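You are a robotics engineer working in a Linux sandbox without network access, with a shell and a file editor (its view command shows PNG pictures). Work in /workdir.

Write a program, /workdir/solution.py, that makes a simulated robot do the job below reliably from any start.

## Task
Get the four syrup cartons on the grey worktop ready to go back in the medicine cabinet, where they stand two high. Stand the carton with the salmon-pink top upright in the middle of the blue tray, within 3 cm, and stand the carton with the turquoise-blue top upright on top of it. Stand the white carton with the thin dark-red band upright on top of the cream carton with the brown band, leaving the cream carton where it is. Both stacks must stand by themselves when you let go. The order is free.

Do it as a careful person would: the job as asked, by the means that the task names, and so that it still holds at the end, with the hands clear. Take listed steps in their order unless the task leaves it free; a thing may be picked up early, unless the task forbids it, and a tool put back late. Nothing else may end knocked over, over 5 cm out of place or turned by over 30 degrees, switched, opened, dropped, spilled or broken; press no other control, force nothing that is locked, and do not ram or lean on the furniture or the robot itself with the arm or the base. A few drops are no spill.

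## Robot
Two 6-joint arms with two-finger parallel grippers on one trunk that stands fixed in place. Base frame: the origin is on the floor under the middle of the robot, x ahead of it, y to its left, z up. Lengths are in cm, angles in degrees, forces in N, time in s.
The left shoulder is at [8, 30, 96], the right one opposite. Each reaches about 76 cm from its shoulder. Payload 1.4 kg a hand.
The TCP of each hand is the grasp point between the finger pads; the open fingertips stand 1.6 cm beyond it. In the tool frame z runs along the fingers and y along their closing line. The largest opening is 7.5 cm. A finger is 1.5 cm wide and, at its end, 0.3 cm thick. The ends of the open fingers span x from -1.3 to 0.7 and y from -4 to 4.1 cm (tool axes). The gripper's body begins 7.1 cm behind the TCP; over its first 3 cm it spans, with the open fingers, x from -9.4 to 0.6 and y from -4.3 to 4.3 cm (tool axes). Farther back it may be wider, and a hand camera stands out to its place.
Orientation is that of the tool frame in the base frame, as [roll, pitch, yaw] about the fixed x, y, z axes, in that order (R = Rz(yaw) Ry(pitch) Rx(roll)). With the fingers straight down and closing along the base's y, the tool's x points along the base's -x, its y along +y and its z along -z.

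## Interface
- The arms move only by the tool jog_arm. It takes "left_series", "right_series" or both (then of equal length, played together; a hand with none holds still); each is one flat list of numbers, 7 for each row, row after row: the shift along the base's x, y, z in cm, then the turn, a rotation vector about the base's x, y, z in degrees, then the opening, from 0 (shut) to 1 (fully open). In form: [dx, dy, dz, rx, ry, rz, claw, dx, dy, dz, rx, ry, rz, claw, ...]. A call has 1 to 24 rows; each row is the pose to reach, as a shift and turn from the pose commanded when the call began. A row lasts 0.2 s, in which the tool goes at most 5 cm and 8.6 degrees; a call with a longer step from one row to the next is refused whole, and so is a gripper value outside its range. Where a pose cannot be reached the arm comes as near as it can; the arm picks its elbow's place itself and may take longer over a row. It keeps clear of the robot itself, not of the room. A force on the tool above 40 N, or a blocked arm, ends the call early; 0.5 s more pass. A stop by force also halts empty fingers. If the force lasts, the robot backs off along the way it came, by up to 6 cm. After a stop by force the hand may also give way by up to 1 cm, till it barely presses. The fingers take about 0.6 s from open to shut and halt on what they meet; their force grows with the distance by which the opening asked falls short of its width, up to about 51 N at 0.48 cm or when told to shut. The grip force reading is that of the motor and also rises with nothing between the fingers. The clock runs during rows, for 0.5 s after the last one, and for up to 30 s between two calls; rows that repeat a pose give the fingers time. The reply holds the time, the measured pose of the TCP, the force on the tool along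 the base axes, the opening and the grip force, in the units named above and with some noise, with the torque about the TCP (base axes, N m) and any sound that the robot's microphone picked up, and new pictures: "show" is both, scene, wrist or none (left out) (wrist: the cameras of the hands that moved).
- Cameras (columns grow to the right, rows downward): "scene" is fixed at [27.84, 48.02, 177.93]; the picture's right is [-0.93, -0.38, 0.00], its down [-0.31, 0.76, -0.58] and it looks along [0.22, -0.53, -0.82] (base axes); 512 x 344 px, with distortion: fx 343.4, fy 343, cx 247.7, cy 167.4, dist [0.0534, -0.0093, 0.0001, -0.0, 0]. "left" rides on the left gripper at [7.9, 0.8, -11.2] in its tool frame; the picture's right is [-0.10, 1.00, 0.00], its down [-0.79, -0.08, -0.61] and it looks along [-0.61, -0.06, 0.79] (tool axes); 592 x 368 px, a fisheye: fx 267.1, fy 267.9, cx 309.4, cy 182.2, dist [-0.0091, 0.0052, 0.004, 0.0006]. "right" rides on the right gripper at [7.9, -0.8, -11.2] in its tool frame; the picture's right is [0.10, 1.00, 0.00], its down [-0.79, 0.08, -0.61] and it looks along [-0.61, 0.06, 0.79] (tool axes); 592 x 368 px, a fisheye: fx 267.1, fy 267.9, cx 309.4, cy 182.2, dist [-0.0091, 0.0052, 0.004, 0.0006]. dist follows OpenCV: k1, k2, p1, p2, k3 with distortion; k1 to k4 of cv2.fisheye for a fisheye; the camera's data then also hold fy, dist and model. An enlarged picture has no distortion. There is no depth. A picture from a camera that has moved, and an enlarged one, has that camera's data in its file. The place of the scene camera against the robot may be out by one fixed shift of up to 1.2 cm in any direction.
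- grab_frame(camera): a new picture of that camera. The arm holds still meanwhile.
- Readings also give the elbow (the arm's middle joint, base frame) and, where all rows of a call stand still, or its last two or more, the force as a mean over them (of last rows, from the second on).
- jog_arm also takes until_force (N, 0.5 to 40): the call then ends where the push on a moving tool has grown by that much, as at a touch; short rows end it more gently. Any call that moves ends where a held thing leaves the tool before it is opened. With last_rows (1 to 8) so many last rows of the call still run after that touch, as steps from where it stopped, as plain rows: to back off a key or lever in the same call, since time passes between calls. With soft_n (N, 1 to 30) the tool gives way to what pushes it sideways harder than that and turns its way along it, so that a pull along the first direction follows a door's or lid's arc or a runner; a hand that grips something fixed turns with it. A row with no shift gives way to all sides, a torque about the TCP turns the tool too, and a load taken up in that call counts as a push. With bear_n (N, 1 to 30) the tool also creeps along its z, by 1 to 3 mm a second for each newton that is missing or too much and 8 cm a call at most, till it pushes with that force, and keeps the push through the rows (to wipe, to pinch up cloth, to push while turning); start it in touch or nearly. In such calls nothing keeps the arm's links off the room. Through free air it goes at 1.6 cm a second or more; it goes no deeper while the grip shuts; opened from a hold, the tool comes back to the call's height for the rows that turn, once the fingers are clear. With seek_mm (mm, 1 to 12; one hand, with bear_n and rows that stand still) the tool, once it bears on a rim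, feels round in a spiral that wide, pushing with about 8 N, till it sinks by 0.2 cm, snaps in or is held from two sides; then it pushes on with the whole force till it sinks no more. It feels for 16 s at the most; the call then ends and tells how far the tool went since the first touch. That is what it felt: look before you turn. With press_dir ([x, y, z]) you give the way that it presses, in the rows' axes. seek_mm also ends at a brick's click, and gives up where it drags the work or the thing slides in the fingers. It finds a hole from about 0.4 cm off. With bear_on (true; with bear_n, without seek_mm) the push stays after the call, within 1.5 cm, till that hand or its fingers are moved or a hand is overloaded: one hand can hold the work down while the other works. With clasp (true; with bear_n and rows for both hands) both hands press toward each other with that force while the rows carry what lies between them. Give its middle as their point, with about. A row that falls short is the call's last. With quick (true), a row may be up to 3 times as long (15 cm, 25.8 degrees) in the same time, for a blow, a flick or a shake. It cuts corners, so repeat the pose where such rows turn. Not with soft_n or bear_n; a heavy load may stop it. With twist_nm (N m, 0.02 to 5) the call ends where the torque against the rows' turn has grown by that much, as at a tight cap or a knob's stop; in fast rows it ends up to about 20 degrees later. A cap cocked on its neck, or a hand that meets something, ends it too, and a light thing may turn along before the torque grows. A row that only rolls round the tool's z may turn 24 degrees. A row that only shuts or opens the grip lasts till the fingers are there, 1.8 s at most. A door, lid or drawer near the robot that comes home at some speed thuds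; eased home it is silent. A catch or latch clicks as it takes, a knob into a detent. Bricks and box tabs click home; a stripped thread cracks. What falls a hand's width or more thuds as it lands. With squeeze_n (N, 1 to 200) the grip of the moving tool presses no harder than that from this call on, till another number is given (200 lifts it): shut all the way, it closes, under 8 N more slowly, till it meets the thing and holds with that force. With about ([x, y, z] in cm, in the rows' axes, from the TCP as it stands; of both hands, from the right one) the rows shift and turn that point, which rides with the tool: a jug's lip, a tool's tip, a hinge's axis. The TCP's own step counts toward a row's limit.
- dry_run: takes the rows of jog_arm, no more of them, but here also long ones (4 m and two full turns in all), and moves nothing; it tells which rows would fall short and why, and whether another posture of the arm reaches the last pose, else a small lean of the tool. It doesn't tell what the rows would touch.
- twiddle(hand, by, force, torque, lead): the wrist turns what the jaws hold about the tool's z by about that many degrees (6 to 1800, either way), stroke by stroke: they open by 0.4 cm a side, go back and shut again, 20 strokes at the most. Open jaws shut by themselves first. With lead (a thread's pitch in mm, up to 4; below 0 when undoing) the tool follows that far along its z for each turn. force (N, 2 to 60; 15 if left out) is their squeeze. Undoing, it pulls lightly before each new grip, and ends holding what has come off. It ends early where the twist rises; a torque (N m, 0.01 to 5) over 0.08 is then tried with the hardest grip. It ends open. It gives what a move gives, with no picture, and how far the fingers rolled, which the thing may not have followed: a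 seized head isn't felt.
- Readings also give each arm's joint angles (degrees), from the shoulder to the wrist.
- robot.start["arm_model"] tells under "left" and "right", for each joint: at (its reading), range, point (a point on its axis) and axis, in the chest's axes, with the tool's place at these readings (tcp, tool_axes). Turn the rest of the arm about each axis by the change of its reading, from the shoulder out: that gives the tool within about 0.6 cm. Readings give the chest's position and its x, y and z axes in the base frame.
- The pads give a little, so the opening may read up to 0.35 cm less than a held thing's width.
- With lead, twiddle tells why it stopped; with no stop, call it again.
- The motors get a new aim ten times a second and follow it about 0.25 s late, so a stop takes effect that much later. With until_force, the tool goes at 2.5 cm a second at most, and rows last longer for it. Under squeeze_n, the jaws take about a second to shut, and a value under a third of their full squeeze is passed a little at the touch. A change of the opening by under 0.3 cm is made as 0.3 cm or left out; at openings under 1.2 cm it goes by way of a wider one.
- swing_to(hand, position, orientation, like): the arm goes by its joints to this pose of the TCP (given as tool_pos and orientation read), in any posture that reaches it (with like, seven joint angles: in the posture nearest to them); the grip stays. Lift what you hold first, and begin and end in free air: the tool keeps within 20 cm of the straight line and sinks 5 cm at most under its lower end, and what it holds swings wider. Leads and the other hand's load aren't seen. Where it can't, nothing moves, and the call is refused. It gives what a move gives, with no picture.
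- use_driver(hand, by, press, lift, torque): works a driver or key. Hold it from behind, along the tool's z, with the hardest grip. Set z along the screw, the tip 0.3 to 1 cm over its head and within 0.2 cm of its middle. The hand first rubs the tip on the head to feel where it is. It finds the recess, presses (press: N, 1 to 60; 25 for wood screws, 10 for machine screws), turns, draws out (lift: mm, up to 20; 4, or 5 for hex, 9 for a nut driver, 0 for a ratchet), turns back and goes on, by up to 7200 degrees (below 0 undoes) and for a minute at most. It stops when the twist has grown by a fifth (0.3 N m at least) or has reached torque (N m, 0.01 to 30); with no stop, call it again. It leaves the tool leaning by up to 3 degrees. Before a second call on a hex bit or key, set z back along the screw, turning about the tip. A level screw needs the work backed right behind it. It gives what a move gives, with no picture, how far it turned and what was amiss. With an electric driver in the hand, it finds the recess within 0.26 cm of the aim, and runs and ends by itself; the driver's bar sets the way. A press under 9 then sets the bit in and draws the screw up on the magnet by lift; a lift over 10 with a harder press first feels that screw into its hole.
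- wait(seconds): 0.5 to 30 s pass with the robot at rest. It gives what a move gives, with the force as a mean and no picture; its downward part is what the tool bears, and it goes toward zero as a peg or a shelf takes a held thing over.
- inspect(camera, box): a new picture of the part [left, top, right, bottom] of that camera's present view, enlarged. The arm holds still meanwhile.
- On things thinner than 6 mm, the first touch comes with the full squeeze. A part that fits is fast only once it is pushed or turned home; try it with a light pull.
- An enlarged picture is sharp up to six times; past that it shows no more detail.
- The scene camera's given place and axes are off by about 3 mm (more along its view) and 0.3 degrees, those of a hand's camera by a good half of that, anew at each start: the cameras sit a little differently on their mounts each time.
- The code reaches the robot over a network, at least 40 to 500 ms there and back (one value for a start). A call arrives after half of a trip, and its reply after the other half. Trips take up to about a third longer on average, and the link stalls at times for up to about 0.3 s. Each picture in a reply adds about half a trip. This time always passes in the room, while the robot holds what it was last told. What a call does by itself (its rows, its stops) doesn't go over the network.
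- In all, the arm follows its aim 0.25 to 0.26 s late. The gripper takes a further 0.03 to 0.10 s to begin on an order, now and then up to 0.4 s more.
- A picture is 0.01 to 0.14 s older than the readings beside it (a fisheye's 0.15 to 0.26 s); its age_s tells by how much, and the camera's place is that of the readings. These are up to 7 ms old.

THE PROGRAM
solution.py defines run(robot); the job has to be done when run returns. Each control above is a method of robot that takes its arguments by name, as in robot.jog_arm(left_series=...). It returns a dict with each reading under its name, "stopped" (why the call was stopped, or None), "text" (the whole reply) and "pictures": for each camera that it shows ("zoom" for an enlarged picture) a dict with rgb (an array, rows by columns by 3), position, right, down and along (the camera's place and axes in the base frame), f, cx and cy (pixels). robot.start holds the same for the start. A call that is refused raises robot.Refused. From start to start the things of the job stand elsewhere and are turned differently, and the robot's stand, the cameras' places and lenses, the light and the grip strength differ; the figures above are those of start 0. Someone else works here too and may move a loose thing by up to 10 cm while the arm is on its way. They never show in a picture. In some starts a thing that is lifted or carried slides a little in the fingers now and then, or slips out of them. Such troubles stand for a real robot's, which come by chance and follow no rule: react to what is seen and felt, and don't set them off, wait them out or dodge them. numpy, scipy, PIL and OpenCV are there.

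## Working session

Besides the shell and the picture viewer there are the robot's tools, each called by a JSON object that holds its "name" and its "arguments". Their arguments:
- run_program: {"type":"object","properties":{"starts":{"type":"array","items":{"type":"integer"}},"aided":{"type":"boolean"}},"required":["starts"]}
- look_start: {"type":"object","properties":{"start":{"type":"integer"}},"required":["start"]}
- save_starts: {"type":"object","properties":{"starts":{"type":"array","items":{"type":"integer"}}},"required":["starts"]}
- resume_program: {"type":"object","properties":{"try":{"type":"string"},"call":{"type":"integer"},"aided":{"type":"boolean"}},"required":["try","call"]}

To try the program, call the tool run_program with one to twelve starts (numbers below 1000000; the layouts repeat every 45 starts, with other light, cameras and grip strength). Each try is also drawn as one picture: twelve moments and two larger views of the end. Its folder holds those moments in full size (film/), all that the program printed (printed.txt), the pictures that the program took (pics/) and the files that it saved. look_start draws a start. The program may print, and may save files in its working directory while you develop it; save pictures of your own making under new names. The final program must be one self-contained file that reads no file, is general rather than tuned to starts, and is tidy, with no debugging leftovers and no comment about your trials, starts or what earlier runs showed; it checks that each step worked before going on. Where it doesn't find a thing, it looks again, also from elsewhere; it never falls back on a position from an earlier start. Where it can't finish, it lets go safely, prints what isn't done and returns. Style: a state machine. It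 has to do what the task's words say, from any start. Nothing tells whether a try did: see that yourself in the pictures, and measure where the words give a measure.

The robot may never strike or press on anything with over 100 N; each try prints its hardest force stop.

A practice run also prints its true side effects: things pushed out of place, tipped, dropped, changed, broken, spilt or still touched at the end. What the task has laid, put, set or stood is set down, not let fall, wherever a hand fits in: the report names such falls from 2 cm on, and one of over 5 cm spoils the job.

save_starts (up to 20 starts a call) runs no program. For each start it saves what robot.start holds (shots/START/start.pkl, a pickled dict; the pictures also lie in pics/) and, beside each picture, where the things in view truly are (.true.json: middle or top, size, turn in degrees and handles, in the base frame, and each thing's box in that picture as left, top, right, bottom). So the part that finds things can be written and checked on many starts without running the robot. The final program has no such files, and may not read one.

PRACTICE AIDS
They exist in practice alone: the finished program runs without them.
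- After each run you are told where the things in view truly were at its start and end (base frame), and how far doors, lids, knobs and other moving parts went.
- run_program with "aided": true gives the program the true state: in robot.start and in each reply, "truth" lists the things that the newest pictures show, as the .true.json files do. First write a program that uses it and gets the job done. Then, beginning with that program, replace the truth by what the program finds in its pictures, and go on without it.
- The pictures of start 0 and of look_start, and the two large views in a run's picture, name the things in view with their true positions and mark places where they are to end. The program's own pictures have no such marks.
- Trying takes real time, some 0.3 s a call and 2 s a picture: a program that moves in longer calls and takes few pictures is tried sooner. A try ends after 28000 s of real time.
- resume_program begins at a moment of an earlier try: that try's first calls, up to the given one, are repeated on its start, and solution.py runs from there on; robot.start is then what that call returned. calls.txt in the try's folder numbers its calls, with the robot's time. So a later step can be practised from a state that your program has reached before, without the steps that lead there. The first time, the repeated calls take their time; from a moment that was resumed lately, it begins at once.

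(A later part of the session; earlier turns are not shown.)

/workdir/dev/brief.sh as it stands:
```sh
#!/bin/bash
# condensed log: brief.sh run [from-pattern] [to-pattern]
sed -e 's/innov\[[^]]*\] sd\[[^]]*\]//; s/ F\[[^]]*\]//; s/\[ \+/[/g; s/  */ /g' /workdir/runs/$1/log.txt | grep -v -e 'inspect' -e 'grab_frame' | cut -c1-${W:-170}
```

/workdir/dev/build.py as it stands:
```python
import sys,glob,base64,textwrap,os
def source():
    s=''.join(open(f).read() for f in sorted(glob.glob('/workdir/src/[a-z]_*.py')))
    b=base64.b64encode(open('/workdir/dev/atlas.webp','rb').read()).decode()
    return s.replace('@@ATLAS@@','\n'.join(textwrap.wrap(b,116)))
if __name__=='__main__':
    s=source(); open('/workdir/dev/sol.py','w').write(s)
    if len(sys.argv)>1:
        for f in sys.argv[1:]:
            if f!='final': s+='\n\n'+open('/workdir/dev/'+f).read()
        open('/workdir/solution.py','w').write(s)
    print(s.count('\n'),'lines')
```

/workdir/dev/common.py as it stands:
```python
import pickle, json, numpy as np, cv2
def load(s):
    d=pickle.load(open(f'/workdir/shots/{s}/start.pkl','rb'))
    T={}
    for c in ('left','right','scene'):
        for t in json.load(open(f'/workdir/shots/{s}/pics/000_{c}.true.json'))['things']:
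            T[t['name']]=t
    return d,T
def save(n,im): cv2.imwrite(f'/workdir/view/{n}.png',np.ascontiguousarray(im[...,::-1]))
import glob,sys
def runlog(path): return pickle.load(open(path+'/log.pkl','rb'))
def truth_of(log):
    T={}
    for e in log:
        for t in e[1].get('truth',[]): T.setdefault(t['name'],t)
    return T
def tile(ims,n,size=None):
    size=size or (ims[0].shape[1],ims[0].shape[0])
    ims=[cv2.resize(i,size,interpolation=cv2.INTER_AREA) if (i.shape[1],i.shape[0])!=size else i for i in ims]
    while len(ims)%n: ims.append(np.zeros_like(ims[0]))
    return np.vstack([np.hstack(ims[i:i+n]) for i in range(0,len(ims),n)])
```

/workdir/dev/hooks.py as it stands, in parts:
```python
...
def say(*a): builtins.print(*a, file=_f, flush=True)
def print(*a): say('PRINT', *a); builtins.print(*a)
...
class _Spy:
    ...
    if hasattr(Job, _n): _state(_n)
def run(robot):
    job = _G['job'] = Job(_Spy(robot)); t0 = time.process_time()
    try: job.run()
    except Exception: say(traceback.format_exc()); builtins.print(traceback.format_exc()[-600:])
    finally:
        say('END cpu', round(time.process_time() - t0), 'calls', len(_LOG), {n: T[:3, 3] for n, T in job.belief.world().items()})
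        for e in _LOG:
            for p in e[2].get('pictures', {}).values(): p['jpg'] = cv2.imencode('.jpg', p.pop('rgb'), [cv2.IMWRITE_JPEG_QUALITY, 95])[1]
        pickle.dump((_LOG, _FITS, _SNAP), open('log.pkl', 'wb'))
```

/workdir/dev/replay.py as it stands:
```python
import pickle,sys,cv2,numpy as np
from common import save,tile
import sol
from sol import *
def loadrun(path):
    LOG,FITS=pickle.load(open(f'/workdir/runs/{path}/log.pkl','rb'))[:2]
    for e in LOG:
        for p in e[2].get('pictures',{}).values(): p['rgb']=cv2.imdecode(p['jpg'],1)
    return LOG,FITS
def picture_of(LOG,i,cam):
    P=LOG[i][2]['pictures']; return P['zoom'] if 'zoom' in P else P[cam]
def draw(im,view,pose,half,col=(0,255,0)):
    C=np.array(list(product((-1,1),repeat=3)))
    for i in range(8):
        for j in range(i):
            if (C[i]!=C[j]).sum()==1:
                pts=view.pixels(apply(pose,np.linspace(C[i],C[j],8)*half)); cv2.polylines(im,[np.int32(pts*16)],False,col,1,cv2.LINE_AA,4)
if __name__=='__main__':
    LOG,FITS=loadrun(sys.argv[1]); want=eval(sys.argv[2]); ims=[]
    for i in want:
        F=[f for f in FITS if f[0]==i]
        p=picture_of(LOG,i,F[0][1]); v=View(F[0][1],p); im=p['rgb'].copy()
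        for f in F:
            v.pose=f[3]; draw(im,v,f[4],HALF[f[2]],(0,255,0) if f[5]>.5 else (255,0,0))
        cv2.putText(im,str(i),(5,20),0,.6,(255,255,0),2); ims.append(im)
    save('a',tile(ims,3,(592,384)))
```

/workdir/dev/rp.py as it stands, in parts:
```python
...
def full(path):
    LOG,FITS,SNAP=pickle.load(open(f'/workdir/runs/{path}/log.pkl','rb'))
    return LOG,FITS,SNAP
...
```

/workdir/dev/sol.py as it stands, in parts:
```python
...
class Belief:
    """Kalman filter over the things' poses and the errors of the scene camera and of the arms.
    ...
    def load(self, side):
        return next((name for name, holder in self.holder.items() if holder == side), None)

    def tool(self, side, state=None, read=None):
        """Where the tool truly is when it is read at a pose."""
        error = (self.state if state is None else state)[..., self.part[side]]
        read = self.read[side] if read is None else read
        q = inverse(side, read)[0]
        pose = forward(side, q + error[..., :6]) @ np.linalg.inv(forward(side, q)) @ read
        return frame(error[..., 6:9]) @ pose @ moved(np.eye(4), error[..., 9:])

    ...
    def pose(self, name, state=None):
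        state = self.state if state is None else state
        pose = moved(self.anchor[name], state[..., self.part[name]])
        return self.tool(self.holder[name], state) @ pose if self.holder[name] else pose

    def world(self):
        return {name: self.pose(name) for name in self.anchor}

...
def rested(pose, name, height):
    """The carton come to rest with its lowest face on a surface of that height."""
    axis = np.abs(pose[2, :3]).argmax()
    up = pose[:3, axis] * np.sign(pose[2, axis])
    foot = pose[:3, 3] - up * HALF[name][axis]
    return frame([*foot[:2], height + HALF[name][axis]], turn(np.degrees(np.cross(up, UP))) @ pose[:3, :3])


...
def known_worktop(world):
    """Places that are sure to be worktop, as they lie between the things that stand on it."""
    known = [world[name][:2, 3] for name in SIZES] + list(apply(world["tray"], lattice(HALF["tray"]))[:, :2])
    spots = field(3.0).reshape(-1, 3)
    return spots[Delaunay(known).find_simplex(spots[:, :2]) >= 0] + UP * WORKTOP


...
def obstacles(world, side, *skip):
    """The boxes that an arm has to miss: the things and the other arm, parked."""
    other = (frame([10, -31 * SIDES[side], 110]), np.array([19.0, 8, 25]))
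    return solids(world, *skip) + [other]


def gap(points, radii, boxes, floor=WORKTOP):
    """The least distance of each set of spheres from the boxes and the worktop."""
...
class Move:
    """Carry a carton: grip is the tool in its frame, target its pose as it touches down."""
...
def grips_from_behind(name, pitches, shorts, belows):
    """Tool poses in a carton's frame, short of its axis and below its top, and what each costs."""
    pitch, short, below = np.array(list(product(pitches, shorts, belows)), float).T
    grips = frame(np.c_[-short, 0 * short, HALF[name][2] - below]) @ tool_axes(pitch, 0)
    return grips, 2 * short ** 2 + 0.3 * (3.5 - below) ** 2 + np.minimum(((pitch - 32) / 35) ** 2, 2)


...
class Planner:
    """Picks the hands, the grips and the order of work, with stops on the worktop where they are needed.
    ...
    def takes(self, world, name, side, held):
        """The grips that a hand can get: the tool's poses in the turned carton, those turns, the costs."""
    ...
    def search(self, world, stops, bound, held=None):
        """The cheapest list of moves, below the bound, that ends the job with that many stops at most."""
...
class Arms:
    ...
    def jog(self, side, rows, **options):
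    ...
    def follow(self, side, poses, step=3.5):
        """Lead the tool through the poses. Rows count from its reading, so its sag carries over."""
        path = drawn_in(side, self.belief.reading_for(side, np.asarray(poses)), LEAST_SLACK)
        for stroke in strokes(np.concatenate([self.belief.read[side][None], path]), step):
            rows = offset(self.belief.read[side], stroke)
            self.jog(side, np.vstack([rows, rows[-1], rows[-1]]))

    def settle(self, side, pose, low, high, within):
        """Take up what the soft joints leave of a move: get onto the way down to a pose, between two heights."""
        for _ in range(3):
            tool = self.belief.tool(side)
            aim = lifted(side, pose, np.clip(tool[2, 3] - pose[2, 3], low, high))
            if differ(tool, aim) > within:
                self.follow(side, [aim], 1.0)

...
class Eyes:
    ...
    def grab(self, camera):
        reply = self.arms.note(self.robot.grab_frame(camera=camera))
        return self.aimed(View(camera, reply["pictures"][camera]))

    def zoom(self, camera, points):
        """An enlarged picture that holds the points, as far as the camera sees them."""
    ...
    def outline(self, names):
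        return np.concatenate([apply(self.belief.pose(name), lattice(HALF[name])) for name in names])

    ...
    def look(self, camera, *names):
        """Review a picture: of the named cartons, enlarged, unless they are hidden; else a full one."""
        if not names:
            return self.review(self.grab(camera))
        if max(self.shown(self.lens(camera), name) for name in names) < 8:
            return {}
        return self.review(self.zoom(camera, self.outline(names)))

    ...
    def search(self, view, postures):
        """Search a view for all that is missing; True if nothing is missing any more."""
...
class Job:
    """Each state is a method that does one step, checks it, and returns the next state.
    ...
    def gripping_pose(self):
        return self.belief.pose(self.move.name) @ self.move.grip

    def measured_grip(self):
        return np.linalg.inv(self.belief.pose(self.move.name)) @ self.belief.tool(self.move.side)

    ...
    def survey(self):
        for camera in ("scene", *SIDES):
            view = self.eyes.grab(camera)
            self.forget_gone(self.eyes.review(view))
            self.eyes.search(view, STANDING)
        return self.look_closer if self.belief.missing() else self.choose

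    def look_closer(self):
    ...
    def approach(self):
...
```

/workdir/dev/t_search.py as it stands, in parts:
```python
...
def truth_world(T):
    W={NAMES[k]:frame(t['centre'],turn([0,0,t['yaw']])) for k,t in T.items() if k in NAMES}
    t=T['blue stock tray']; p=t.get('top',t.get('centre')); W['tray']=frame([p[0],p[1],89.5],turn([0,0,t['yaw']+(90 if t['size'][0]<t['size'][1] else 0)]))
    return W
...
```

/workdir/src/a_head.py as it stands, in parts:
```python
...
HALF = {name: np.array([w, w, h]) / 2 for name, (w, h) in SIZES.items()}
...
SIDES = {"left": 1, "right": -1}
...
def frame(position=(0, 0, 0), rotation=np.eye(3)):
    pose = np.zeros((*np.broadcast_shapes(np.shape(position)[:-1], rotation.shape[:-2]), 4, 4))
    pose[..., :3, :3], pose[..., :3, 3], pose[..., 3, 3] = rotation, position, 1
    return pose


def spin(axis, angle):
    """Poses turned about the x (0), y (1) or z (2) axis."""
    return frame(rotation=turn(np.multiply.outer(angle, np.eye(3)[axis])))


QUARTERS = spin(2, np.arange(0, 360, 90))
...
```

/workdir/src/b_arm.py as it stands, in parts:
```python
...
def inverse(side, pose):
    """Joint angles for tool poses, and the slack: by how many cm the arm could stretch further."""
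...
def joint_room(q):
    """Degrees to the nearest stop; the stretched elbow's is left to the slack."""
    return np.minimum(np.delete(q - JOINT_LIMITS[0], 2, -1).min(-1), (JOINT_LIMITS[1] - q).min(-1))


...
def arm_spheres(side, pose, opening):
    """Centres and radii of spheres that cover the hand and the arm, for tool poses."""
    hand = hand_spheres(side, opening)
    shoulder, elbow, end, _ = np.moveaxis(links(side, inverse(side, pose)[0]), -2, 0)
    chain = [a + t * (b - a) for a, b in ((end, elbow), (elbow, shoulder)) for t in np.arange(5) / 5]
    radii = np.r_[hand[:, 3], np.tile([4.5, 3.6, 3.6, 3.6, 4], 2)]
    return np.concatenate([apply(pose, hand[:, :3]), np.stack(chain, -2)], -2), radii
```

```bash
cd /workdir/dev && python digest.py 017 && W=190 ./brief.sh 017_start91 | awk '/== grasp pink/{f=1} f' | head -70
```

```text
017:108 n139 pk1.3(1.4)[-0.1  0.0] tu0.3 wh0.6 sl1.0  
017:12 n186 pk0.9(0.7)[ 0.2 -0.1] tu0.4 wh0.2 sl1.3 pink[ 0.3 -0.1  0.1]#164-165set_ pink[-0.6  0.2 -0.1]#170-171rele 
017:120 n144 pk1.5(1.5)[0.1 0.0] tu0.3 wh0.2 sl0.7 pink[ 0.3 -0.1  0.1]#84-85set_ pink[-0.4  0.1 -0.1]#89-90rele 
017:123 n183 pk1.0(1.0)[-0.0  0.1] tu0.5 wh0.6 sl1.1  
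017:133 n148 pk0.3(0.3)[ 0.0 -0.2] tu0.1 wh0.4 sl0.9  
017:15 n134 pk2.0(1.9)[0.1 0.1] tu0.2 wh0.4 sl0.7  
017:90 n145 pk1.3(1.3)[ 0.0 -0.1] tu0.3 wh0.2 sl0.8  
017:91 n101 pk17.2(17.2)[0.0 0.1] tu20.4 wh0.8 sl1.6 pink TILT90#68 the right arm stopped: stopped i
== grasp pink
 right pink True q0.84/25 T err[0.81 -0.32 -0.01]
 right white True q0.77/11 T err[0.90 -0.35 0.06]
 #64 t118.3 r 4r d[0.00 0.00 0.00] -> [56.23 -13.06 97.37] err[-0.05 0.12 -0.35] 0.2deg sl14.00 o4.36 g20.6 
 #65 t120.5 r 6r d[-0.01 -0.00 3.49] -> [55.94 -13.12 98.32] err[-0.28 -0.06 -2.54] 3.3deg sl13.17 o4.36 g19.8 
 #66 t122.8 r 7r d[0.29 0.06 2.54] -> [56.40 -13.09 100.82] err[0.17 -0.03 -0.04] 0.3deg sl12.71 o4.36 g20.1 
 right pink True q0.80/24 grip[-0.52 0.06 4.06] p10.6 tilt0.3 low90.45 T err[0.83 -0.34 0.16]
== choose pink
 PLAN pi r c10 p11 s0.5 b1.6 l4 tray[81.42 -18.45] | tu r c18 p11 s1.2 b1.5 l8 pink[80.74 -18.55] 0.2s [0.87 -0.80]
== carry pink
 route clear 2.7 top 110 0.1s
 #68 t128.9 r 24r d[21.29 -5.15 2.23] -> [73.24 -18.23 112.74] err[-4.45 0.01 9.69] 6.2deg sl2.97 o0.68 g0.0 stopped in row 15 (right hand): the held thing left the tool; the commanded pose 
TROUBLE the right arm stopped: stopped in row 15 (right hand): the held thing left the tool; the commanded pose is now the measured one
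PRINT Setback: the right arm stopped: stopped in row 15 (right hand): the held thing left the tool; the commanded pose is now the measured one.
== recover pink
 #69 t131.0 r 4r d[0.00 0.00 0.00] -> [73.23 -18.16 112.74] err[-0.01 0.07 0.00] 0.2deg sl2.96 o5.58 g0.1 
 #70 t133.5 r 8r d[-2.61 -0.66 4.98] -> [71.04 -18.69 116.56] err[0.42 0.13 -1.16] 0.9deg sl2.64 o5.58 g0.2 
== survey pink
 scene turquoise True q0.66/22 T err[0.69 -0.36 0.01]
 scene white None q0.28/2 q0.28/2 T err[0.90 -0.34 0.06]
 identify scene pink at[59.40 -20.40 92.70] tilt0 False q0.02/1 q0.01/1 q0.02/1 q0.03/1 
 identify scene pink at[67.40 6.80 92.70] tilt0 False q0.19/1 q0.07/0 q0.01/0 q0.00/0 
 identify scene pink at[67.00 -21.20 92.70] tilt0 False q0.02/0 q0.02/1 q0.01/0 q0.01/0 
 identify scene pink at[60.20 -24.00 92.70] tilt0 False q0.03/1 q0.02/1 q0.03/1 q0.03/1 
 identify scene pink at[60.09 -3.89 103.40] tilt0 False q0.02/0 q0.02/0 q0.06/1 q0.02/0 
 identify scene pink at[33.80 -3.60 92.70] tilt0 False q0.15/2 q0.05/1 q0.01/0 q0.00/0 
 identify scene pink at[36.60 -0.00 92.70] tilt0 False q0.07/2 q0.01/0 q0.01/0 q0.06/2 
 identify scene pink at[61.00 -36.40 92.70] tilt0 False q0.02/1 q0.01/0 q0.01/0 q0.01/0 
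 left white True q0.85/40 T err[0.90 -0.36 0.06]
 left turquoise True q0.58/18 T err[0.70 -0.36 0.01]
 left cream True q0.74/20 T err[0.90 -0.29 0.05]
 identify left pink at[43.40 6.40 92.70] tilt0 False q0.06/2 q0.01/0 q0.02/1 q0.01/0 
 identify left pink at[45.80 3.60 92.70] tilt0 False q0.01/0 q0.05/2 q0.02/1 q0.03/1 
 identify left pink at[63.00 -6.00 92.70] tilt0 False q0.27/0 q0.00/0 q0.00/0 q0.00/0 
 identify left pink at[47.40 -2.40 92.70] tilt0 False q0.04/2 q0.01/0 q0.01/0 q0.00/0 
 identify left pink at[67.40 -11.20 92.70] tilt0 False q0.01/0 q0.05/0 q0.02/0 q0.00/0 
 identify left pink at[27.00 -41.60 92.70] tilt0 False q0.04/2 q0.04/1 q0.04/1 q0.04/1 
== look_closer pink
 route clear 9.0 top 119 0.1s
 #88 t156.2 r 14r d[-20.42 -12.58 2.50] -> [50.65 -31.36 120.26] err[0.03 -0.09 1.20] 1.3deg sl7.46 o5.58 g0.0 
 #89 t159.9 r 14r d[-24.59 1.71 -7.93] -> [25.71 -29.75 112.38] err[-0.35 -0.10 0.05] 0.5deg sl16.84 o5.58 g0.1 
 identify scene pink at[60.20 -21.60 92.70] tilt0 False q0.02/1 q0.05/1 q0.02/1 q0.06/2 
 identify scene pink at[56.60 -19.60 92.70] tilt0 False q0.04/1 q0.01/0 q0.08/2 q0.02/1 
 identify scene pink at[67.00 -21.20 92.70] tilt0 False q0.02/0 q0.01/1 q0.01/0 q0.02/0 
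 identify scene pink at[67.00 7.20 92.70] tilt0 False q0.04/0 q0.03/0 q0.02/0 q0.04/1 
 identify scene pink at[61.40 4.80 92.70] tilt0 False q0.03/0 q0.03/0 q0.05/0 q0.01/0 
 identify scene pink at[67.00 2.00 92.70] tilt0 False q0.01/0 q0.01/0 q0.04/0 q0.04/0 
 identify scene pink at[61.00 -36.40 92.70] tilt0 False q0.02/0 q0.01/0 q0.02/0 q0.00/0 
 identify scene pink at[59.00 -41.60 92.70] tilt0 False q0.02/0 q0.01/0 q0.00/0 q0.01/0 
 identify scene pink at[66.20 -16.00 89.20] tilt90 True q0.80/41 q0.06/3 q0.55/26 q0.47/22 q0.02/1 q0.05/2 q0.11/5 q0.03/1 T err[0.81 -0.31 0.00] tilt=90
== choose pink
 PLAN [] 0.1s [0.88 -0.71]
PRINT There is no way to go on.
== give_up pink
== report pink
PRINT Not done: pink on tray, turquoise on pink.
END cpu 34 calls 101 {'tray': array([83.61, -18.12, 89.50]), 'turquoise': array([65.41, -36.66, 92.51]), 'white': array([60.70, -4.46, 103.06]), 'cream': array([60.10, -3.90, 92.35]), 'pink'
```

View /workdir/runs/017_start91/film.png

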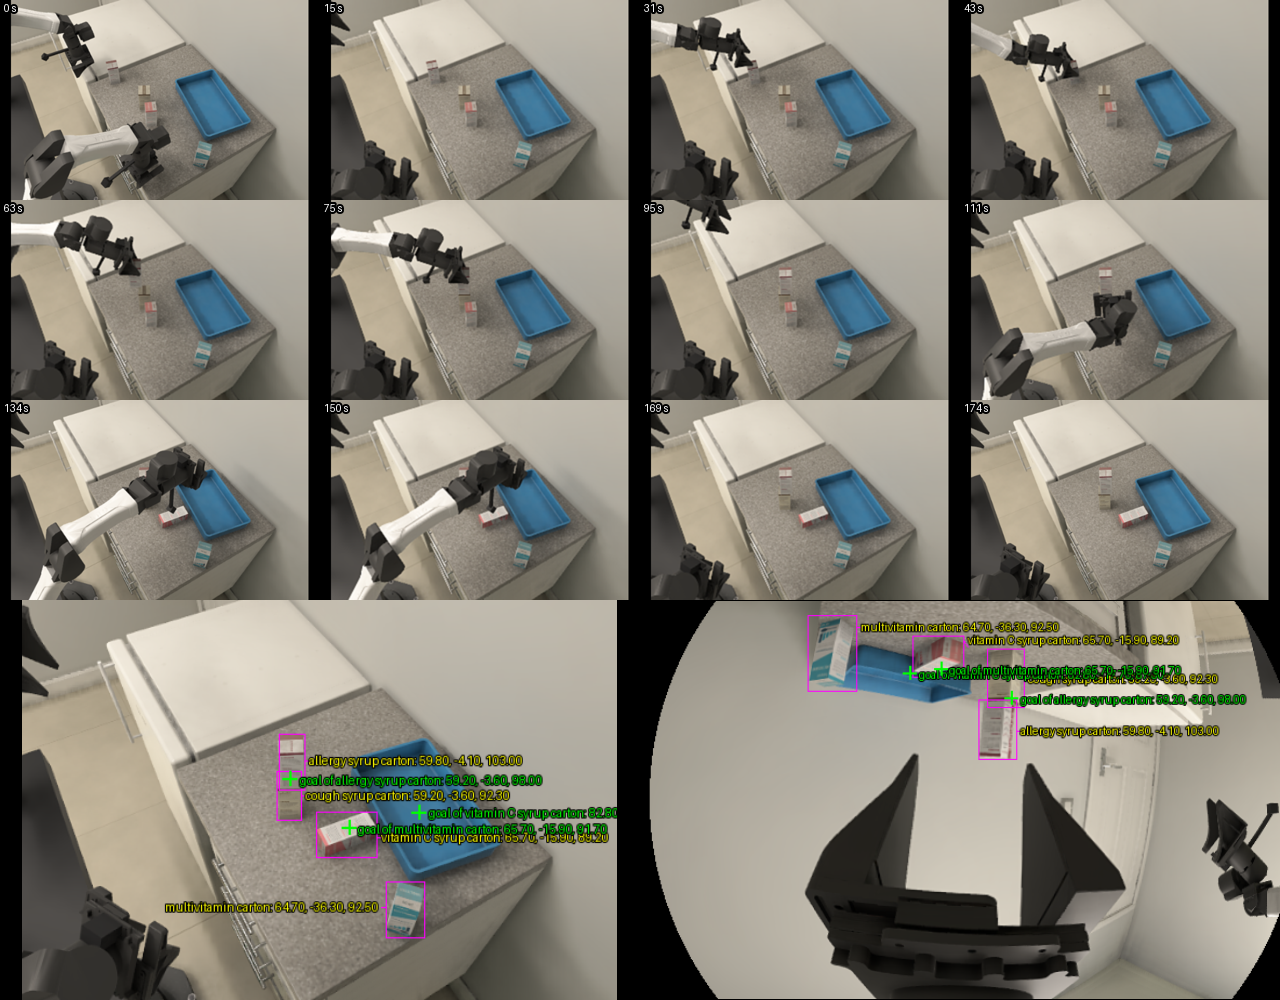

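```bash
cd /workdir/dev && cat > t_slides.py <<'EOF'
import glob,re,sys
for path in sorted(sum((glob.glob(f'/workdir/runs/{a}*/log.txt') for a in sys.argv[1:]),[])):
    out=[]; cur=None
    for l in open(path):
        if l.startswith('== approach'): cur=[l.split()[2][:2]]; out.append(cur)
        m=re.search(r'^\s+(left|right) \w+ True.*grip\[\s*(\S+)\s+(\S+)\s+(\S+)\] p(\S+)',l)
        if m and cur is not None: cur.append((float(m[4]),float(m[5]),(float(m[2])**2+float(m[3])**2)**.5))
        if l.startswith('TROUBLE') and ('left the tool' in l or 'slipped' in l): cur.append('OUT')
    H={'pi':5.7,'tu':5.5,'wh':5.35}; s=[]
    for c in out:
        g=[x for x in c[1:] if x!='OUT']
        if not g: s.append(c[0]+(' OUT' if 'OUT' in c else '?')); continue
        d=g[-1][0]-g[0][0]
        s.append(f"{c[0]} b{H[c[0]]-g[0][0]:.1f} p{g[0][1]:.0f} s{g[0][2]:.1f}"+(f' SLIDE{d:.1f}/{g[-1][1]-g[0][1]:.0f}' if abs(d)>.25 else '')+(' OUT' if 'OUT' in c else ''))
    print(path.split('/')[-2].replace('_start',':'),' | '.join(s))
EOF
python t_slides.py 008 009 01
```

```text
008:29 pi? | wh b3.6 p40 s0.1 | tu b2.7 p19 s0.3
009:3 pi b3.3 p38 s0.1 | tu b2.0 p15 s0.1 | wh b3.7 p42 s0.2
009:5 wh b3.4 p29 s0.4 | pi b2.5 p13 s0.2 | tu b1.6 p9 s1.3
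009:6 wh b3.6 p39 s0.3 SLIDE0.5/0 | pi b2.0 p14 s0.7 | tu b2.0 p11 s1.3
009:7 wh b3.7 p32 s0.1 | pi b3.7 p16 s0.3 | tu b1.5 p10 s0.2
010:14 
010:17 
010:18 
010:21 
010:27 
010:32 
010:33 
010:37 
010:40 
010:42 
010:44 
010:7 
011:0 wh b3.2 p32 s0.1 | pi b2.4 p14 s1.0 | tu b1.4 p6 s1.0
011:1 wh b3.6 p24 s0.1 | pi b1.4 p11 s1.1 | tu b1.5 p11 s1.0
011:11 pi b1.8 p11 s0.3 | wh b3.8 p32 s0.2 | tu b3.7 p55 s0.2 | tu b1.4 p10 s1.1
011:12 pi b1.2 p42 s0.1 | pi b1.7 p11 s0.1 OUT | pi b1.2 p10 s0.1 SLIDE0.7/4 | wh b3.5 p32 s0.3 | pi b1.9 p11 s0.4 OUT | pi b1.5 p11 s0.6 | tu b1.9 p11 s0.6 SLIDE0.8/1 | tu b1.6 p11 s0.6
011:13 wh b3.8 p32 s0.2 SLIDE0.6/4 | pi b3.7 p18 s0.6 | tu b1.5 p15 s0.8 SLIDE0.6/-0
011:2 wh b3.8 p32 s0.1 | pi b1.6 p11 s1.1 | tu b1.4 p7 s0.4 | tu b1.8 p11 s0.5
011:4 wh b3.6 p32 s0.2 | pi b3.6 p24 s1.1 | tu b1.6 p11 s0.9
011:8 pi b1.5 p31 s1.3 SLIDE0.6/-1 | wh b4.1 p32 s0.4 | tu b3.3 p25 s0.2 SLIDE0.6/1
015:10 pi b3.2 p19 s0.1 | wh b3.6 p42 s0.2 | tu b3.6 p20 s0.2
015:14 wh b3.6 p33 s0.1 | pi b1.4 p32 s0.1 | tu b2.7 p20 s0.2
015:15 wh b3.5 p31 s0.5 OUT | wh b3.5 p42 s0.0 SLIDE0.6/3 | pi b3.5 p18 s1.2 SLIDE0.6/-2 | tu b1.7 p11 s1.0 SLIDE0.6/-1
015:18 wh b3.5 p25 s0.1 | pi b1.2 p10 s0.6 | tu b1.5 p10 s0.6 SLIDE0.3/-1
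015:28 pi b2.4 p42 s0.1 | wh b3.5 p32 s0.3 | pi b1.5 p10 s0.5 | tu b1.9 p11 s0.6
015:30 pi b1.6 p10 s0.7 | tu b1.5 p10 s1.1 | wh b1.4 p42 s0.2
015:33 pi b1.3 p42 s0.1 | wh b3.3 p32 s0.4 SLIDE3.0/1 | pi b1.8 p10 s0.8 SLIDE0.5/0 | tu b1.5 p10 s0.6
015:35 pi b1.5 p10 s0.6 | wh b3.9 p25 s0.2 | tu b1.6 p11 s0.5 SLIDE0.7/-1
015:41 pi b2.6 p55 s0.1 | pi b1.4 p10 s1.0 | wh b3.4 p32 s0.1 | tu b1.5 p10 s1.2
015:43 pi b-0.1 p23 s0.9 | wh b2.9 p32 s0.2 SLIDE0.5/4 | pi b1.7 p10 s0.4 | tu b-0.3 p13 s0.1 SLIDE0.9/11 | tu b1.7 p11 s0.6 SLIDE0.4/1
015:44 wh b3.6 p32 s0.4 | tu b3.7 p25 s1.4 | pi b1.5 p25 s1.3 | tu b1.8 p10 s0.5
015:9 pi b2.6 p14 s0.2 | tu b1.6 p11 s0.9 | wh b3.9 p32 s0.2 SLIDE2.3/0
017:108 wh b3.6 p24 s0.0 | pi b1.3 p8 s0.4 | tu b1.4 p10 s0.9
017:12 pi b1.7 p42 s0.1 | pi b1.4 p11 s0.7 | wh b3.3 p32 s0.2 | tu b1.9 p9 s1.6 SLIDE0.5/-2
017:120 pi b1.8 p15 s0.6 | tu b1.6 p9 s1.1 | wh b1.5 p42 s0.2
017:123 pi b1.4 p42 s0.2 | wh b3.7 p32 s0.3 | pi b1.4 p11 s0.7 | tu b1.6 p8 s1.1
017:133 pi b1.7 p14 s0.7 | wh b4.1 p32 s0.2 | tu b1.4 p11 s1.3
017:15 wh b3.6 p31 s0.1 SLIDE1.0/3 | pi b2.5 p19 s1.5 | tu b1.5 p6 s1.5
017:90 wh b3.5 p32 s0.1 | pi b2.6 p15 s1.5 | tu b1.4 p10 s1.5
017:91 wh b3.1 p24 s0.4 SLIDE0.3/2 | pi b1.6 p11 s0.5 OUT
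```

```bash
cd /workdir/dev && cat > t_lie.py <<'EOF'
from rp import *
from t_search import truth_world,load
LOG,FITS,SNAP=full('017_start91')
b=Belief(); b.__dict__.update(SNAP[-1][2]); W=b.world()
W['pink']=rested([f for f in FITS if f[2]=='pink' and f[5]>.75][-1][4],'pink',87); print(W['pink'])
W0=truth_world(load(1)[1]); P=Planner(known_worktop(W0),{'left':.88,'right':-.7})
for side in SIDES:
    g,t,c=P.takes(W,'pink',side,None); print(side,c)
    tools=(W['pink']@QUARTERS)[:,None]@g; k=np.argmax(-(W['pink']@QUARTERS)[:,2,0])
    q,sl=inverse(side,tools[k]); print(np.c_[q,sl,gap(*arm_spheres(side,tools[k],5.3),obstacles(W,side,'pink'))][::2])
print(len(P.worktop))
EOF
python t_lie.py
```

```text
[[  0.00   0.12  -0.99  66.43]
 [ -0.00   0.99   0.12 -16.26]
 [  1.00   0.00   0.00  89.20]
 [  0.00   0.00   0.00   1.00]]
left [1003.28 1003.96 1003.28 1003.96 1003.28 1003.96 1002.40 1003.07 1001.97 1002.64 1001.68 1002.35 1001.40 1002.07 1003.28 1003.96 1003.28 1003.96 1003.28 1003.96]
[[ -34.70   81.32   13.76  131.36  -21.12  161.09  -35.56    1.63]
 [ -36.05   78.54   13.76  119.09  -16.36  155.21  -31.22    1.46]
 [ -37.68   76.49   13.76  107.07  -10.16  150.51  -26.28    1.38]
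 [ -39.53   75.38   13.76   95.06   -2.71  147.21  -21.01    1.38]
 [ -40.57   75.25   13.76   88.50    1.67  146.11  -18.15    1.42]
 [ -41.49   75.42   13.76   82.58    5.69  145.56  -15.66    1.47]
 [ -42.78   76.20   13.76   73.66   11.64  145.54  -12.19    1.50]
 [ -42.82  113.34   13.76  -83.21   26.89 -154.82  -12.48  -19.13]
 [ -40.22  114.17   13.76 -102.24   16.06 -150.10  -19.86  -20.18]
 [ -37.72  112.83   13.76 -118.00    5.14 -149.30  -26.88  -20.17]]
right [1003.28 1003.96 1003.28 1003.96 1003.28 1003.96 1002.40 1003.07 1001.97 1002.64 1001.68 1002.35 1001.40 1002.07   55.73   56.40 1003.28 1003.96 1003.28 1003.96]
[[  10.69   79.92   13.76  135.00   13.19 -168.66  -22.37    1.63]
 [  11.73   76.44   13.76  123.41   10.41 -164.79  -17.92    1.46]
 [  13.01   73.64   13.76  111.52    6.61 -161.45  -12.75    1.38]
 [  14.53   71.81   13.76   99.10    1.80 -158.91   -7.07    1.38]
 [  15.40   71.35   13.76   92.11   -1.13 -157.98   -3.93    1.42]
 [  16.19   71.31   13.76   85.70   -3.86 -157.48   -1.16    1.47]
 [  17.33   53.58   51.39   56.64   -7.99 -157.32    2.76    1.50]
 [  17.37  106.02   42.56 -101.15  -18.16  164.02    1.62  -20.57]
 [  15.11  120.12   13.76 -105.68  -10.68  160.94   -6.41  -21.41]
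 [  13.05  117.67   13.76 -122.01   -3.35  160.59  -13.93  -20.17]]
155
```

```bash
cd /workdir/dev && cat >> t_lie.py <<'EOF'
print('----')
side='right'; g,t,c=P.takes(W,'pink',side,None); i=c.argmin(); tool=W['pink']@t[i]@g[i]; print(tool,inverse(side,tool),gap(*arm_spheres(side,tool,5.3),obstacles(W,side,'pink')))
for spot in ([52,-20],[56,-28],[60,-22],[55,-10]):
  for yaw in (-180,-135,-112,-90,-67,67,90,112,135):
    tl=frame([*spot,92.7])@spin(2,yaw)@g[i]; q,s=inverse(side,tl); print(spot,yaw,q,round(s,1),round(joint_room(q),1),round(float(gap(*arm_spheres(side,tl,5.3),obstacles(W,side,'pink'))),1)) if joint_room(q)>-25 else 0
print(P.worktop[:,:2].min(0),P.worktop[:,:2].max(0))
EOF
python t_lie.py | sed -n '/----/,$p'; python - <<'EOF'
import pickle
d=pickle.load(open('/workdir/shots/0/start.pkl','rb')); m=d['arm_model']['right']
print(m if isinstance(m,dict) else m)
EOF
```

```text
----
[[ -0.64   0.12   0.76  64.25]
 [  0.07   0.99  -0.09 -16.00]
 [ -0.77   0.00  -0.64  88.40]
 [  0.00   0.00   0.00   1.00]] (array([ 17.37,  46.01,  73.54,  13.01, -18.16,  15.98]), np.float64(6.8640432393619975)) 0.03456420898437501
[52, -20] -112 [ -3.20  29.37  90.63  44.87  37.48 113.96] 11.2 -2.0 6.2
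[52, -20] -90 [-4.05 47.26 60.41 75.73 39.88 84.71] 4.2 8.3 6.2
[52, -20] 112 [ 28.52  49.89  55.77  79.79 -39.69 -81.52] 3.4 4.2 5.6
[52, -20] 135 [  27.88   30.41   88.93   46.79  -37.90 -111.90] 10.7 0.1 6.2
[56, -28] -135 [-10.29  27.42  94.70  32.34  31.90 132.12] 12.3 -20.1 4.8
[56, -28] -112 [-12.88  43.50  67.09  61.83  39.39 101.84] 5.5 10.2 3.4
[56, -28] -90 [-12.69  72.36  13.76 104.33  38.84  73.62] -1.5 -20.3 1.1
[56, -28] 90 [ 16.97  72.91  13.76 107.09 -37.94 -68.28] -2.8 -23.1 1.4
[56, -28] 112 [ 17.61  47.92  59.25  69.16 -39.86 -95.72] 4.0 14.8 6.2
[56, -28] 135 [  15.64   30.00   90.37   37.27  -34.07 -126.29] 11.1 -14.3 6.2
[60, -22] -112 [ -5.01  50.09  55.80  60.33  37.93 111.75] 3.4 0.2 3.3
[60, -22] -90 [-5.56 72.97 13.76 97.92 39.77 82.75] -3.7 -13.9 1.0
[60, -22] 90 [ 21.49  74.74  13.76 108.59 -36.73 -62.80] -8.7 -24.6 -5.5
[60, -22] 112 [ 22.48  72.41  13.76  94.24 -40.00 -89.37] -2.0 -10.2 0.4
[60, -22] 135 [  21.28   44.42   66.24   50.68  -36.05 -119.84] 5.3 -7.8 5.9
[55, -10] -112 [  9.93  35.16  82.38  38.53  33.06 129.12] 9.0 -17.1 3.0
[55, -10] -90 [  7.83  54.18  47.96  71.34  39.55 100.18] 2.3 11.8 2.1
[55, -10] -67 [  8.19  73.53  13.76 104.81  38.42  70.95] -5.0 -20.8 1.7
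[55, -10] 112 [ 36.26  73.47  13.76 104.45 -38.53 -71.65] -4.8 -20.4 -1.3
[55, -10] 135 [  36.55   53.42   49.38   70.17  -39.48 -100.97] 2.5 11.0 -0.2
[ 57.00 -34.00] [93.00 14.00]
{'at': [0.17, 26.6, 0.0, 93.25, 59.73, 90.25, -0.27], 'range': [[-148.0, 173.0], [-88.0, 118.0], [0.0, 0.0], [2.0, 175.0], [-88.0, 88.0], [2.0, 178.0], [-118.0, 118.0]], 'point': [[6.0, -30.0, -4.09], [8.0, -29.99, 0.0], [8.0, -29.99, 0.0], [19.82, -29.96, 23.61], [44.06, -29.89, 16.61], [48.06, -29.88, 9.24], [44.14, -29.9, 5.69]], 'axis': [[0.0, 0.0, 1.0], [-0.0029, 1.0, 0.0], [0.0, 0.0, 0.0], [-0.0029, 1.0, 0.0], [-0.0029, 1.0, 0.0], [-1.0, -0.0029, -0.0073], [0.0073, -0.0043, -1.0]], 'slides': [False, False, False, False, False, False, False], 'tcp': [39.83, -29.99, -7.45], 'tool_axes': [[-0.9999, -0.0076, -0.0073], [-0.0075, 1.0, -0.0044], [0.0073, -0.0043, -1.0]]}
```

```bash
cd /workdir/dev && tail -3 ../runs/017_start91/calls.txt | cut -c1-200 && python - <<'EOF'
h='hooks.py'
s=open(h).read()
s=s.replace('''def run(robot):
    job = _G['job'] = Job(_Spy(robot)); t0 = time.process_time()
    try: job.run()''','''def _main(job): job.run()
def run(robot):
    spy = _Spy(robot); t0 = time.process_time()
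    if len(robot.start.get('pictures', {})) < 3 or robot.start.get('t', 1) > 0:
        spy.start = dict(robot.wait(seconds=0.5)); spy.start['pictures'] = {c: robot.grab_frame(camera=c)['pictures'][c] for c in ('scene', 'left', 'right')}
        Job.clear_view = lambda s: s.survey
    job = _G['job'] = Job(spy)
    try: _main(job)''')
open(h,'w').write(s)
EOF
cat > x_pivot.py <<'EOF'
def _main(job):
    job.survey(); job.look_closer()
    b, arms, eyes = job.belief, job.arms, job.eyes
    name, side = 'pink', 'right'
    T = b.pose(name); T = max(T @ QUARTERS, key=lambda T: T[2, 0])
    grip = grips_from_behind(name, [135], [0.3], [1.6])[0][0]
    job.move = Move(0, name, side, np.linalg.inv(b.pose(name)) @ T @ grip, T, None); job.planned = b.world()
    job.approach(); eyes.look(side); arms.settle(side, job.gripping_pose(), -0.5, 0.2, 0.4)
    say('GRIP AT', len(_LOG), job.measured_grip()[:3, 3])
    arms.claw[side] = 0; arms.jog(side, np.zeros((8, 6)), squeeze_n=2)
    T = max(b.pose(name) @ QUARTERS, key=lambda T: T[2, 0]); tool = b.tool(side)
    edge = T @ frame(-HALF[name] * [1, 0, 1])
    for a in (15, 30, 45, 60, 75, 90):
        p = (edge @ spin(1, a) @ np.linalg.inv(edge) @ tool)[:3, 3]
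        arms.follow(side, [frame(p, tool[:3, :3])], 1.2); eyes.grab(side); eyes.zoom('scene', eyes.outline([name]) * [1, 1, 1.05]); say('ANGLE', a, p, b.tool(side)[:3, 3], _TRUTH[name]); builtins.print(a, _TRUTH[name].get('tilt'), _TRUTH[name].get('foot_top_z'), arms.readings['right_gripper_force'])
EOF
python build.py hooks.py x_pivot.py
```

```text
98 168.9 s inspect
99 170.0 s grab_frame
100 173.6 s inspect
1728 lines
```

{"name": "resume_program", "arguments": {"try": "017_start91", "call": 89, "aided": true}}

```text
start 91: the program ran to its end; ended at 284 s after 95 calls; force stops 0; side effects: vitc tipped; vitc is still touched; picture: runs/018_start91/film.png
truly, at the start (base frame, cm): vitamin C syrup carton middle [57.3, -12.4, 92.7], turned 67.0 degrees; blue stock tray top [82.8, -17.7, 87.3], turned 171.0 degrees; multivitamin carton middle [64.7, -36.3, 92.5], turned -48.0 degrees; allergy syrup carton middle [53.8, 16.1, 92.3], turned -104.0 degrees; cough syrup carton middle [59.2, -3.6, 92.3], turned 62.0 degrees; top supply chest drawer middle [64.2, -10.0, 74.4], slid to 0.0 (shut 0.0, open 44.5); second supply chest drawer middle [64.2, -10.0, 60.9], slid to 0.0 (shut 0.0, open 44.5); blue stock tray middle [82.8, -17.7, 89.5], turned 171.0 degrees
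truly, at the end (base frame, cm): vitamin C syrup carton middle [70.4, -16.5, 97.9], turned -13.0 degrees; blue stock tray top [84.4, -17.9, 87.3], turned 172.0 degrees; multivitamin carton middle [64.7, -36.3, 92.5], turned -48.0 degrees; allergy syrup carton middle [59.8, -4.1, 103.0], turned -117.0 degrees; cough syrup carton middle [59.2, -3.6, 92.3], turned 62.0 degrees; blue stock tray middle [84.4, -17.9, 89.5], turned 172.0 degrees; top supply chest drawer middle [64.2, -10.0, 74.4], slid to 0.0 (shut 0.0, open 44.5); second supply chest drawer middle [64.2, -10.0, 60.9], slid to 0.0 (shut 0.0, open 44.5)
truly, parts that move: top supply chest drawer slides from 0 (shut) to 445 (open) mm: 0 at the start, 0 to 0 on the way, 0 at the end; second supply chest drawer slides from 0 (shut) to 445 (open) mm: 0 at the start, 0 to 0 on the way, 0 at the end; third supply chest drawer slides from 0 (shut) to 445 (open) mm: 0 at the start, 0 to 0 on the way, 0 at the end
15 87 [87.6, 92.7] 5.2
30 88 [91.2, 96.1] 5.9
45 85 [92.8, 98.2] 5.1
60 85 [93.7, 99.1] 5.2
75 84 [93.9, 99.5] 5.8
90 85 [95.2, 100.6] 5.2
```

```bash
cd /workdir/dev && W=200 ./brief.sh 018_start91 | awk '/== approach/{f=1} f' | cut -c1-200 | head -60; python - <<'EOF'
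import pickle,cv2,numpy as np
from common import save,tile
L=pickle.load(open('/workdir/runs/018_start91/log.pkl','rb'))[0]
ims=[cv2.imdecode(p['jpg'],1) for e in L[-20:] for p in e[2].get('pictures',{}).values()]
save('a',tile(ims[:9],3,(448,290)))
EOF
```

```text
== approach pink
 route clear 2.4 top 113 0.1s
 #61 t241.8 r 15r d[22.32 2.04 -0.44] -> [47.56 -27.75 111.80] err[-0.46 -0.06 -0.11] 0.6deg sl6.20 o7.49 g0.0 
 #62 t245.7 r 15r d[14.48 12.10 -14.81] -> [62.38 -15.24 96.21] err[0.34 0.41 -0.78] 1.0deg sl3.68 o7.49 g0.0 
 right turquoise True q0.85/28 T err[-0.04 -0.08 -0.00]
 right cream True q0.85/26 T err[-0.14 -0.20 0.05]
 right white True q0.70/12 T err[-0.11 -0.18 0.06]
 right pink True q0.64/16 T err[-0.14 -0.11 -0.00] tilt=90
 scene pink True q0.74/23 T err[-0.14 -0.11 -0.00] tilt=90
 left cream False q0.02/1 q0.02/1 T err[-0.17 -0.15 0.05]
 left white True q0.22/7 q0.91/43 T err[0.20 -0.42 0.06]
 left pink True q0.69/17 T err[0.19 -0.51 -0.01] tilt=90
 left turquoise True q0.57/12 T err[0.23 -0.43 -0.00]
 scene pink True q0.72/21 T err[0.20 -0.43 -0.00] tilt=90
 scene turquoise True q0.90/29 T err[0.23 -0.42 -0.00]
 scene white None q0.26/2 q0.26/2 T err[0.23 -0.48 0.06]
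 tray scene True q1.00 [83.05 -18.10] T err[0.16 -0.40]
 #67 t251.2 r 4r d[0.00 0.00 0.00] -> [62.37 -15.26 96.22] err[-0.01 -0.02 0.01] 0.0deg sl3.69 o7.49 g0.1 
 #68 t253.1 r 5r d[-0.64 -0.11 -0.57] -> [61.71 -15.49 95.75] err[-0.02 -0.12 0.10] 0.7deg sl5.28 o7.49 g0.1 
 right turquoise True q0.85/28 T err[0.22 -0.43 -0.00]
 right cream True q0.85/27 T err[0.18 -0.45 0.05]
 right white True q0.74/17 T err[0.23 -0.48 0.06]
 right pink True q0.62/15 T err[0.19 -0.41 -0.01] tilt=90
 #70 t256.8 r 10r d[0.05 0.14 -6.11] -> [61.92 -15.35 91.15] err[0.16 0.00 1.51] 2.0deg sl7.84 o7.49 g0.0 
 right turquoise True q0.85/29 T err[0.22 -0.43 -0.00]
 right cream True q0.79/26 T err[0.16 -0.44 0.05]
 right pink True q0.82/12 T err[0.18 -0.41 -0.01] tilt=90
 right white None q0.57/2 T err[0.22 -0.48 0.06]
 #72 t259.4 r 5r d[-0.22 0.02 -1.39] -> [61.59 -15.38 89.63] err[-0.11 -0.05 -0.13] 0.2deg sl7.79 o7.49 g0.2 
GRIP AT 73 [-0.23 -0.07 4.21]
 #73 t264.2 r 8r d[0.00 0.00 0.00] -> [61.67 -15.37 89.46] err[0.08 0.01 -0.17] 0.2deg sl7.76 o4.39 g5.5 
 #74 t266.3 r 6r d[0.78 -0.10 2.49] -> [61.65 -15.56 90.68] err[-0.80 -0.09 -1.27] 2.4deg sl6.46 o4.39 g5.2 
ANGLE 15 [62.56 -15.99 91.27] [61.73 -16.10 90.03] {'name': 'vitamin C syrup carton', 'centre': [65.6, -16.1, 90.1], 'size': [4.4, 4.4, 11.4], 'yaw': 1.0, 'tilt': 87, 'foot_top_z': [87.6, 92.7], 'call
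 #77 t270.0 r 8r d[2.22 -0.07 3.48] -> [63.80 -15.58 94.11] err[-0.07 0.05 -0.05] 0.6deg sl4.11 o4.39 g5.9 
ANGLE 30 [63.96 -16.15 93.47] [63.88 -16.11 93.41] {'name': 'vitamin C syrup carton', 'centre': [67.8, -16.1, 93.6], 'size': [4.4, 4.4, 11.4], 'yaw': -14.0, 'tilt': 88, 'foot_top_z': [91.2, 96.1], 'ca
 #80 t273.5 r 6r d[2.02 -0.27 1.84] -> [66.12 -15.83 96.22] err[0.30 0.02 0.27] 0.7deg sl1.81 o4.39 g5.1 
ANGLE 45 [65.89 -16.37 95.22] [66.19 -16.35 95.48] {'name': 'vitamin C syrup carton', 'centre': [70.1, -16.3, 95.5], 'size': [4.4, 4.4, 11.4], 'yaw': -15.0, 'tilt': 85, 'foot_top_z': [92.8, 98.2], 'ca
 #83 t276.5 r 4r d[0.90 -0.10 1.00] -> [67.02 -15.89 97.03] err[0.00 0.04 -0.19] 0.2deg sl0.42 o4.39 g5.2 
ANGLE 60 [68.20 -16.63 96.41] [67.06 -16.41 96.27] {'name': 'vitamin C syrup carton', 'centre': [70.9, -16.4, 96.4], 'size': [4.4, 4.4, 11.4], 'yaw': -11.0, 'tilt': 85, 'foot_top_z': [93.7, 99.1], 'ca
 #86 t279.4 r 4r d[-0.34 -0.02 0.89] -> [66.68 -15.93 97.60] err[0.00 -0.02 -0.32] 0.4deg sl0.34 o4.39 g5.8 
ANGLE 75 [70.73 -16.91 96.96] [66.72 -16.45 96.85] {'name': 'vitamin C syrup carton', 'centre': [70.5, -16.5, 96.7], 'size': [4.4, 4.4, 11.4], 'yaw': -8.0, 'tilt': 84, 'foot_top_z': [93.9, 99.5], 'cal
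 #89 t282.1 r 3r d[0.01 0.00 0.32] -> [66.73 -15.96 98.76] err[0.04 -0.03 0.84] 0.7deg sl0.19 o4.39 g5.2 
ANGLE 90 [73.32 -17.20 96.83] [66.77 -16.48 98.00] {'name': 'vitamin C syrup carton', 'centre': [70.4, -16.5, 97.9], 'size': [4.4, 4.4, 11.4], 'yaw': -13.0, 'tilt': 85, 'foot_top_z': [95.2, 100.6], 'c
END cpu 42 calls 92 {'tray': array([82.94, -18.11, 89.50]), 'turquoise': array([64.91, -36.73, 92.49]), 'cream': array([59.36, -4.05, 92.35]), 'white': array([60.02, -4.58, 103.06]), 'pink': array([65
```

View /workdir/view/a.png

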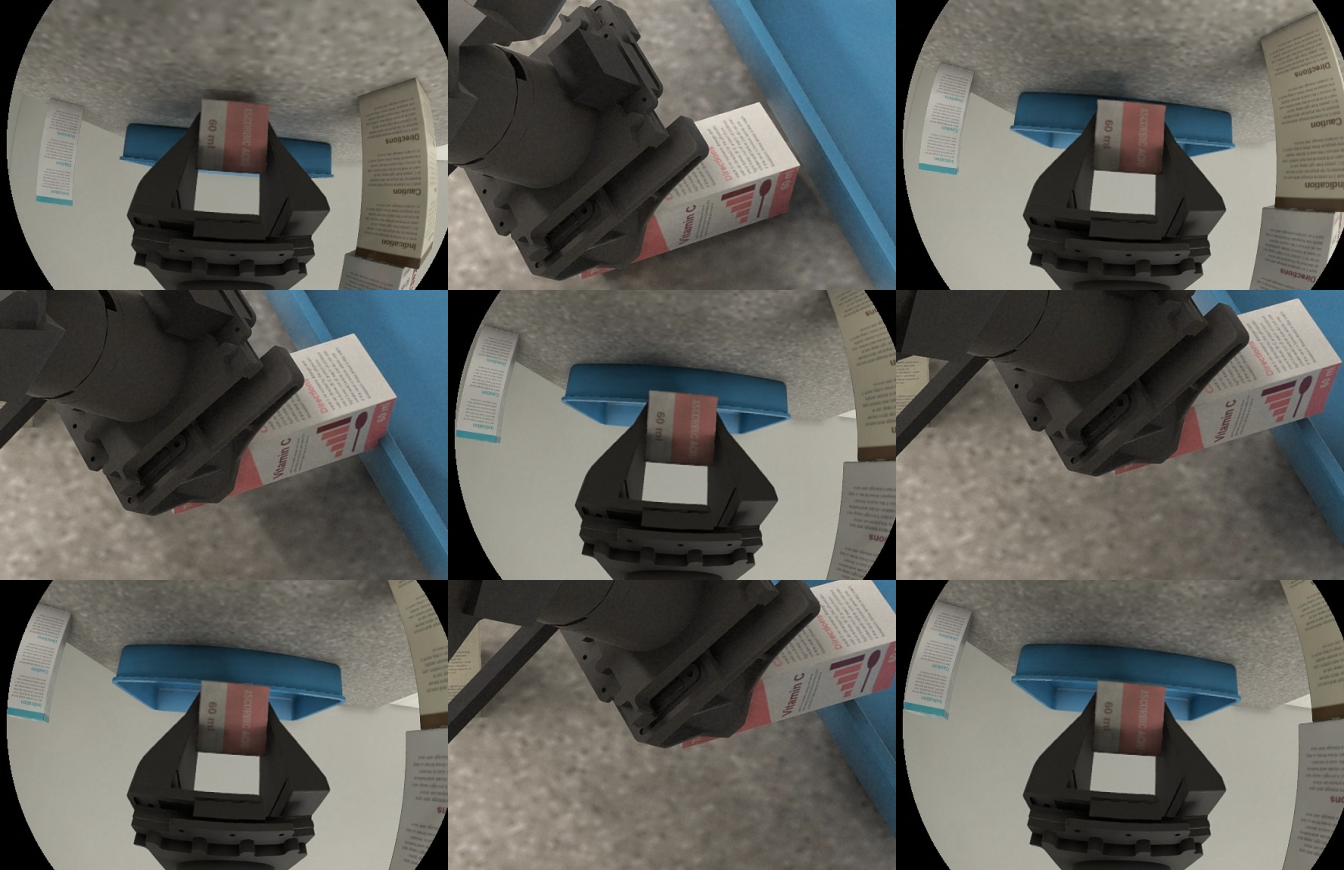

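```bash
cd /workdir/dev && grep -n . ../runs/018_start91/calls.txt | sed -n '160,170p' | cut -c1-120; cat > ../solution.py <<'EOF'
import numpy as np
def show(robot, tag):
    r = robot.grab_frame(camera='right')
    t = [t for t in r['truth'] if t['name'].startswith('vitamin')]
    print(tag, R.get('right_tool_pos'), R.get('right_opening'), R.get('right_gripper_force'), t and (t[0]['foot_top_z'], t[0]['centre'], t[0].get('tilt')))
R = {}
def run(robot):
    def jog(d, claw, n=4, **k):
        R.update(robot.jog_arm(right_series=[x for i in range(n) for x in [*(np.array(d) * min(1, (i + 1) / max(n - 2, 1))).tolist(), 0, 0, 0, claw]], **k))
    jog([0, 0, 0], 0.68)
    jog([0, 0, 0], 0, 10, squeeze_n=1); show(robot, 'shut1')
    jog([0, 0, 3], 0, 8); show(robot, 'up')
    jog([0, 0, 2], 0, 8, squeeze_n=1); show(robot, 'up')
    R.update(robot.wait(seconds=10)); show(robot, 'wait')
    jog([0, 0, -4], 0, 8); show(robot, 'down')
    jog([0, 0, 0], 0.7)
    jog([-0.9, 0, 1.0], 0.7, 6); show(robot, 'corner')
    jog([0, 0, 0], 0, 10, squeeze_n=1); show(robot, 'shut1')
    jog([0, 0, 3], 0, 8); show(robot, 'up')
    jog([0, 0, 2], 0, 8); show(robot, 'up')
EOF
```

```text
160:160 251.2 s jog_arm
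161:161 253.1 s jog_arm
162:162 253.5 s grab_frame
163:163 256.8 s jog_arm
164:164 257.2 s grab_frame
165:165 259.4 s jog_arm
166:166 264.2 s jog_arm
167:167 266.3 s jog_arm
168:168 266.7 s grab_frame
169:169 267.3 s inspect
170:170 270.0 s jog_arm
```

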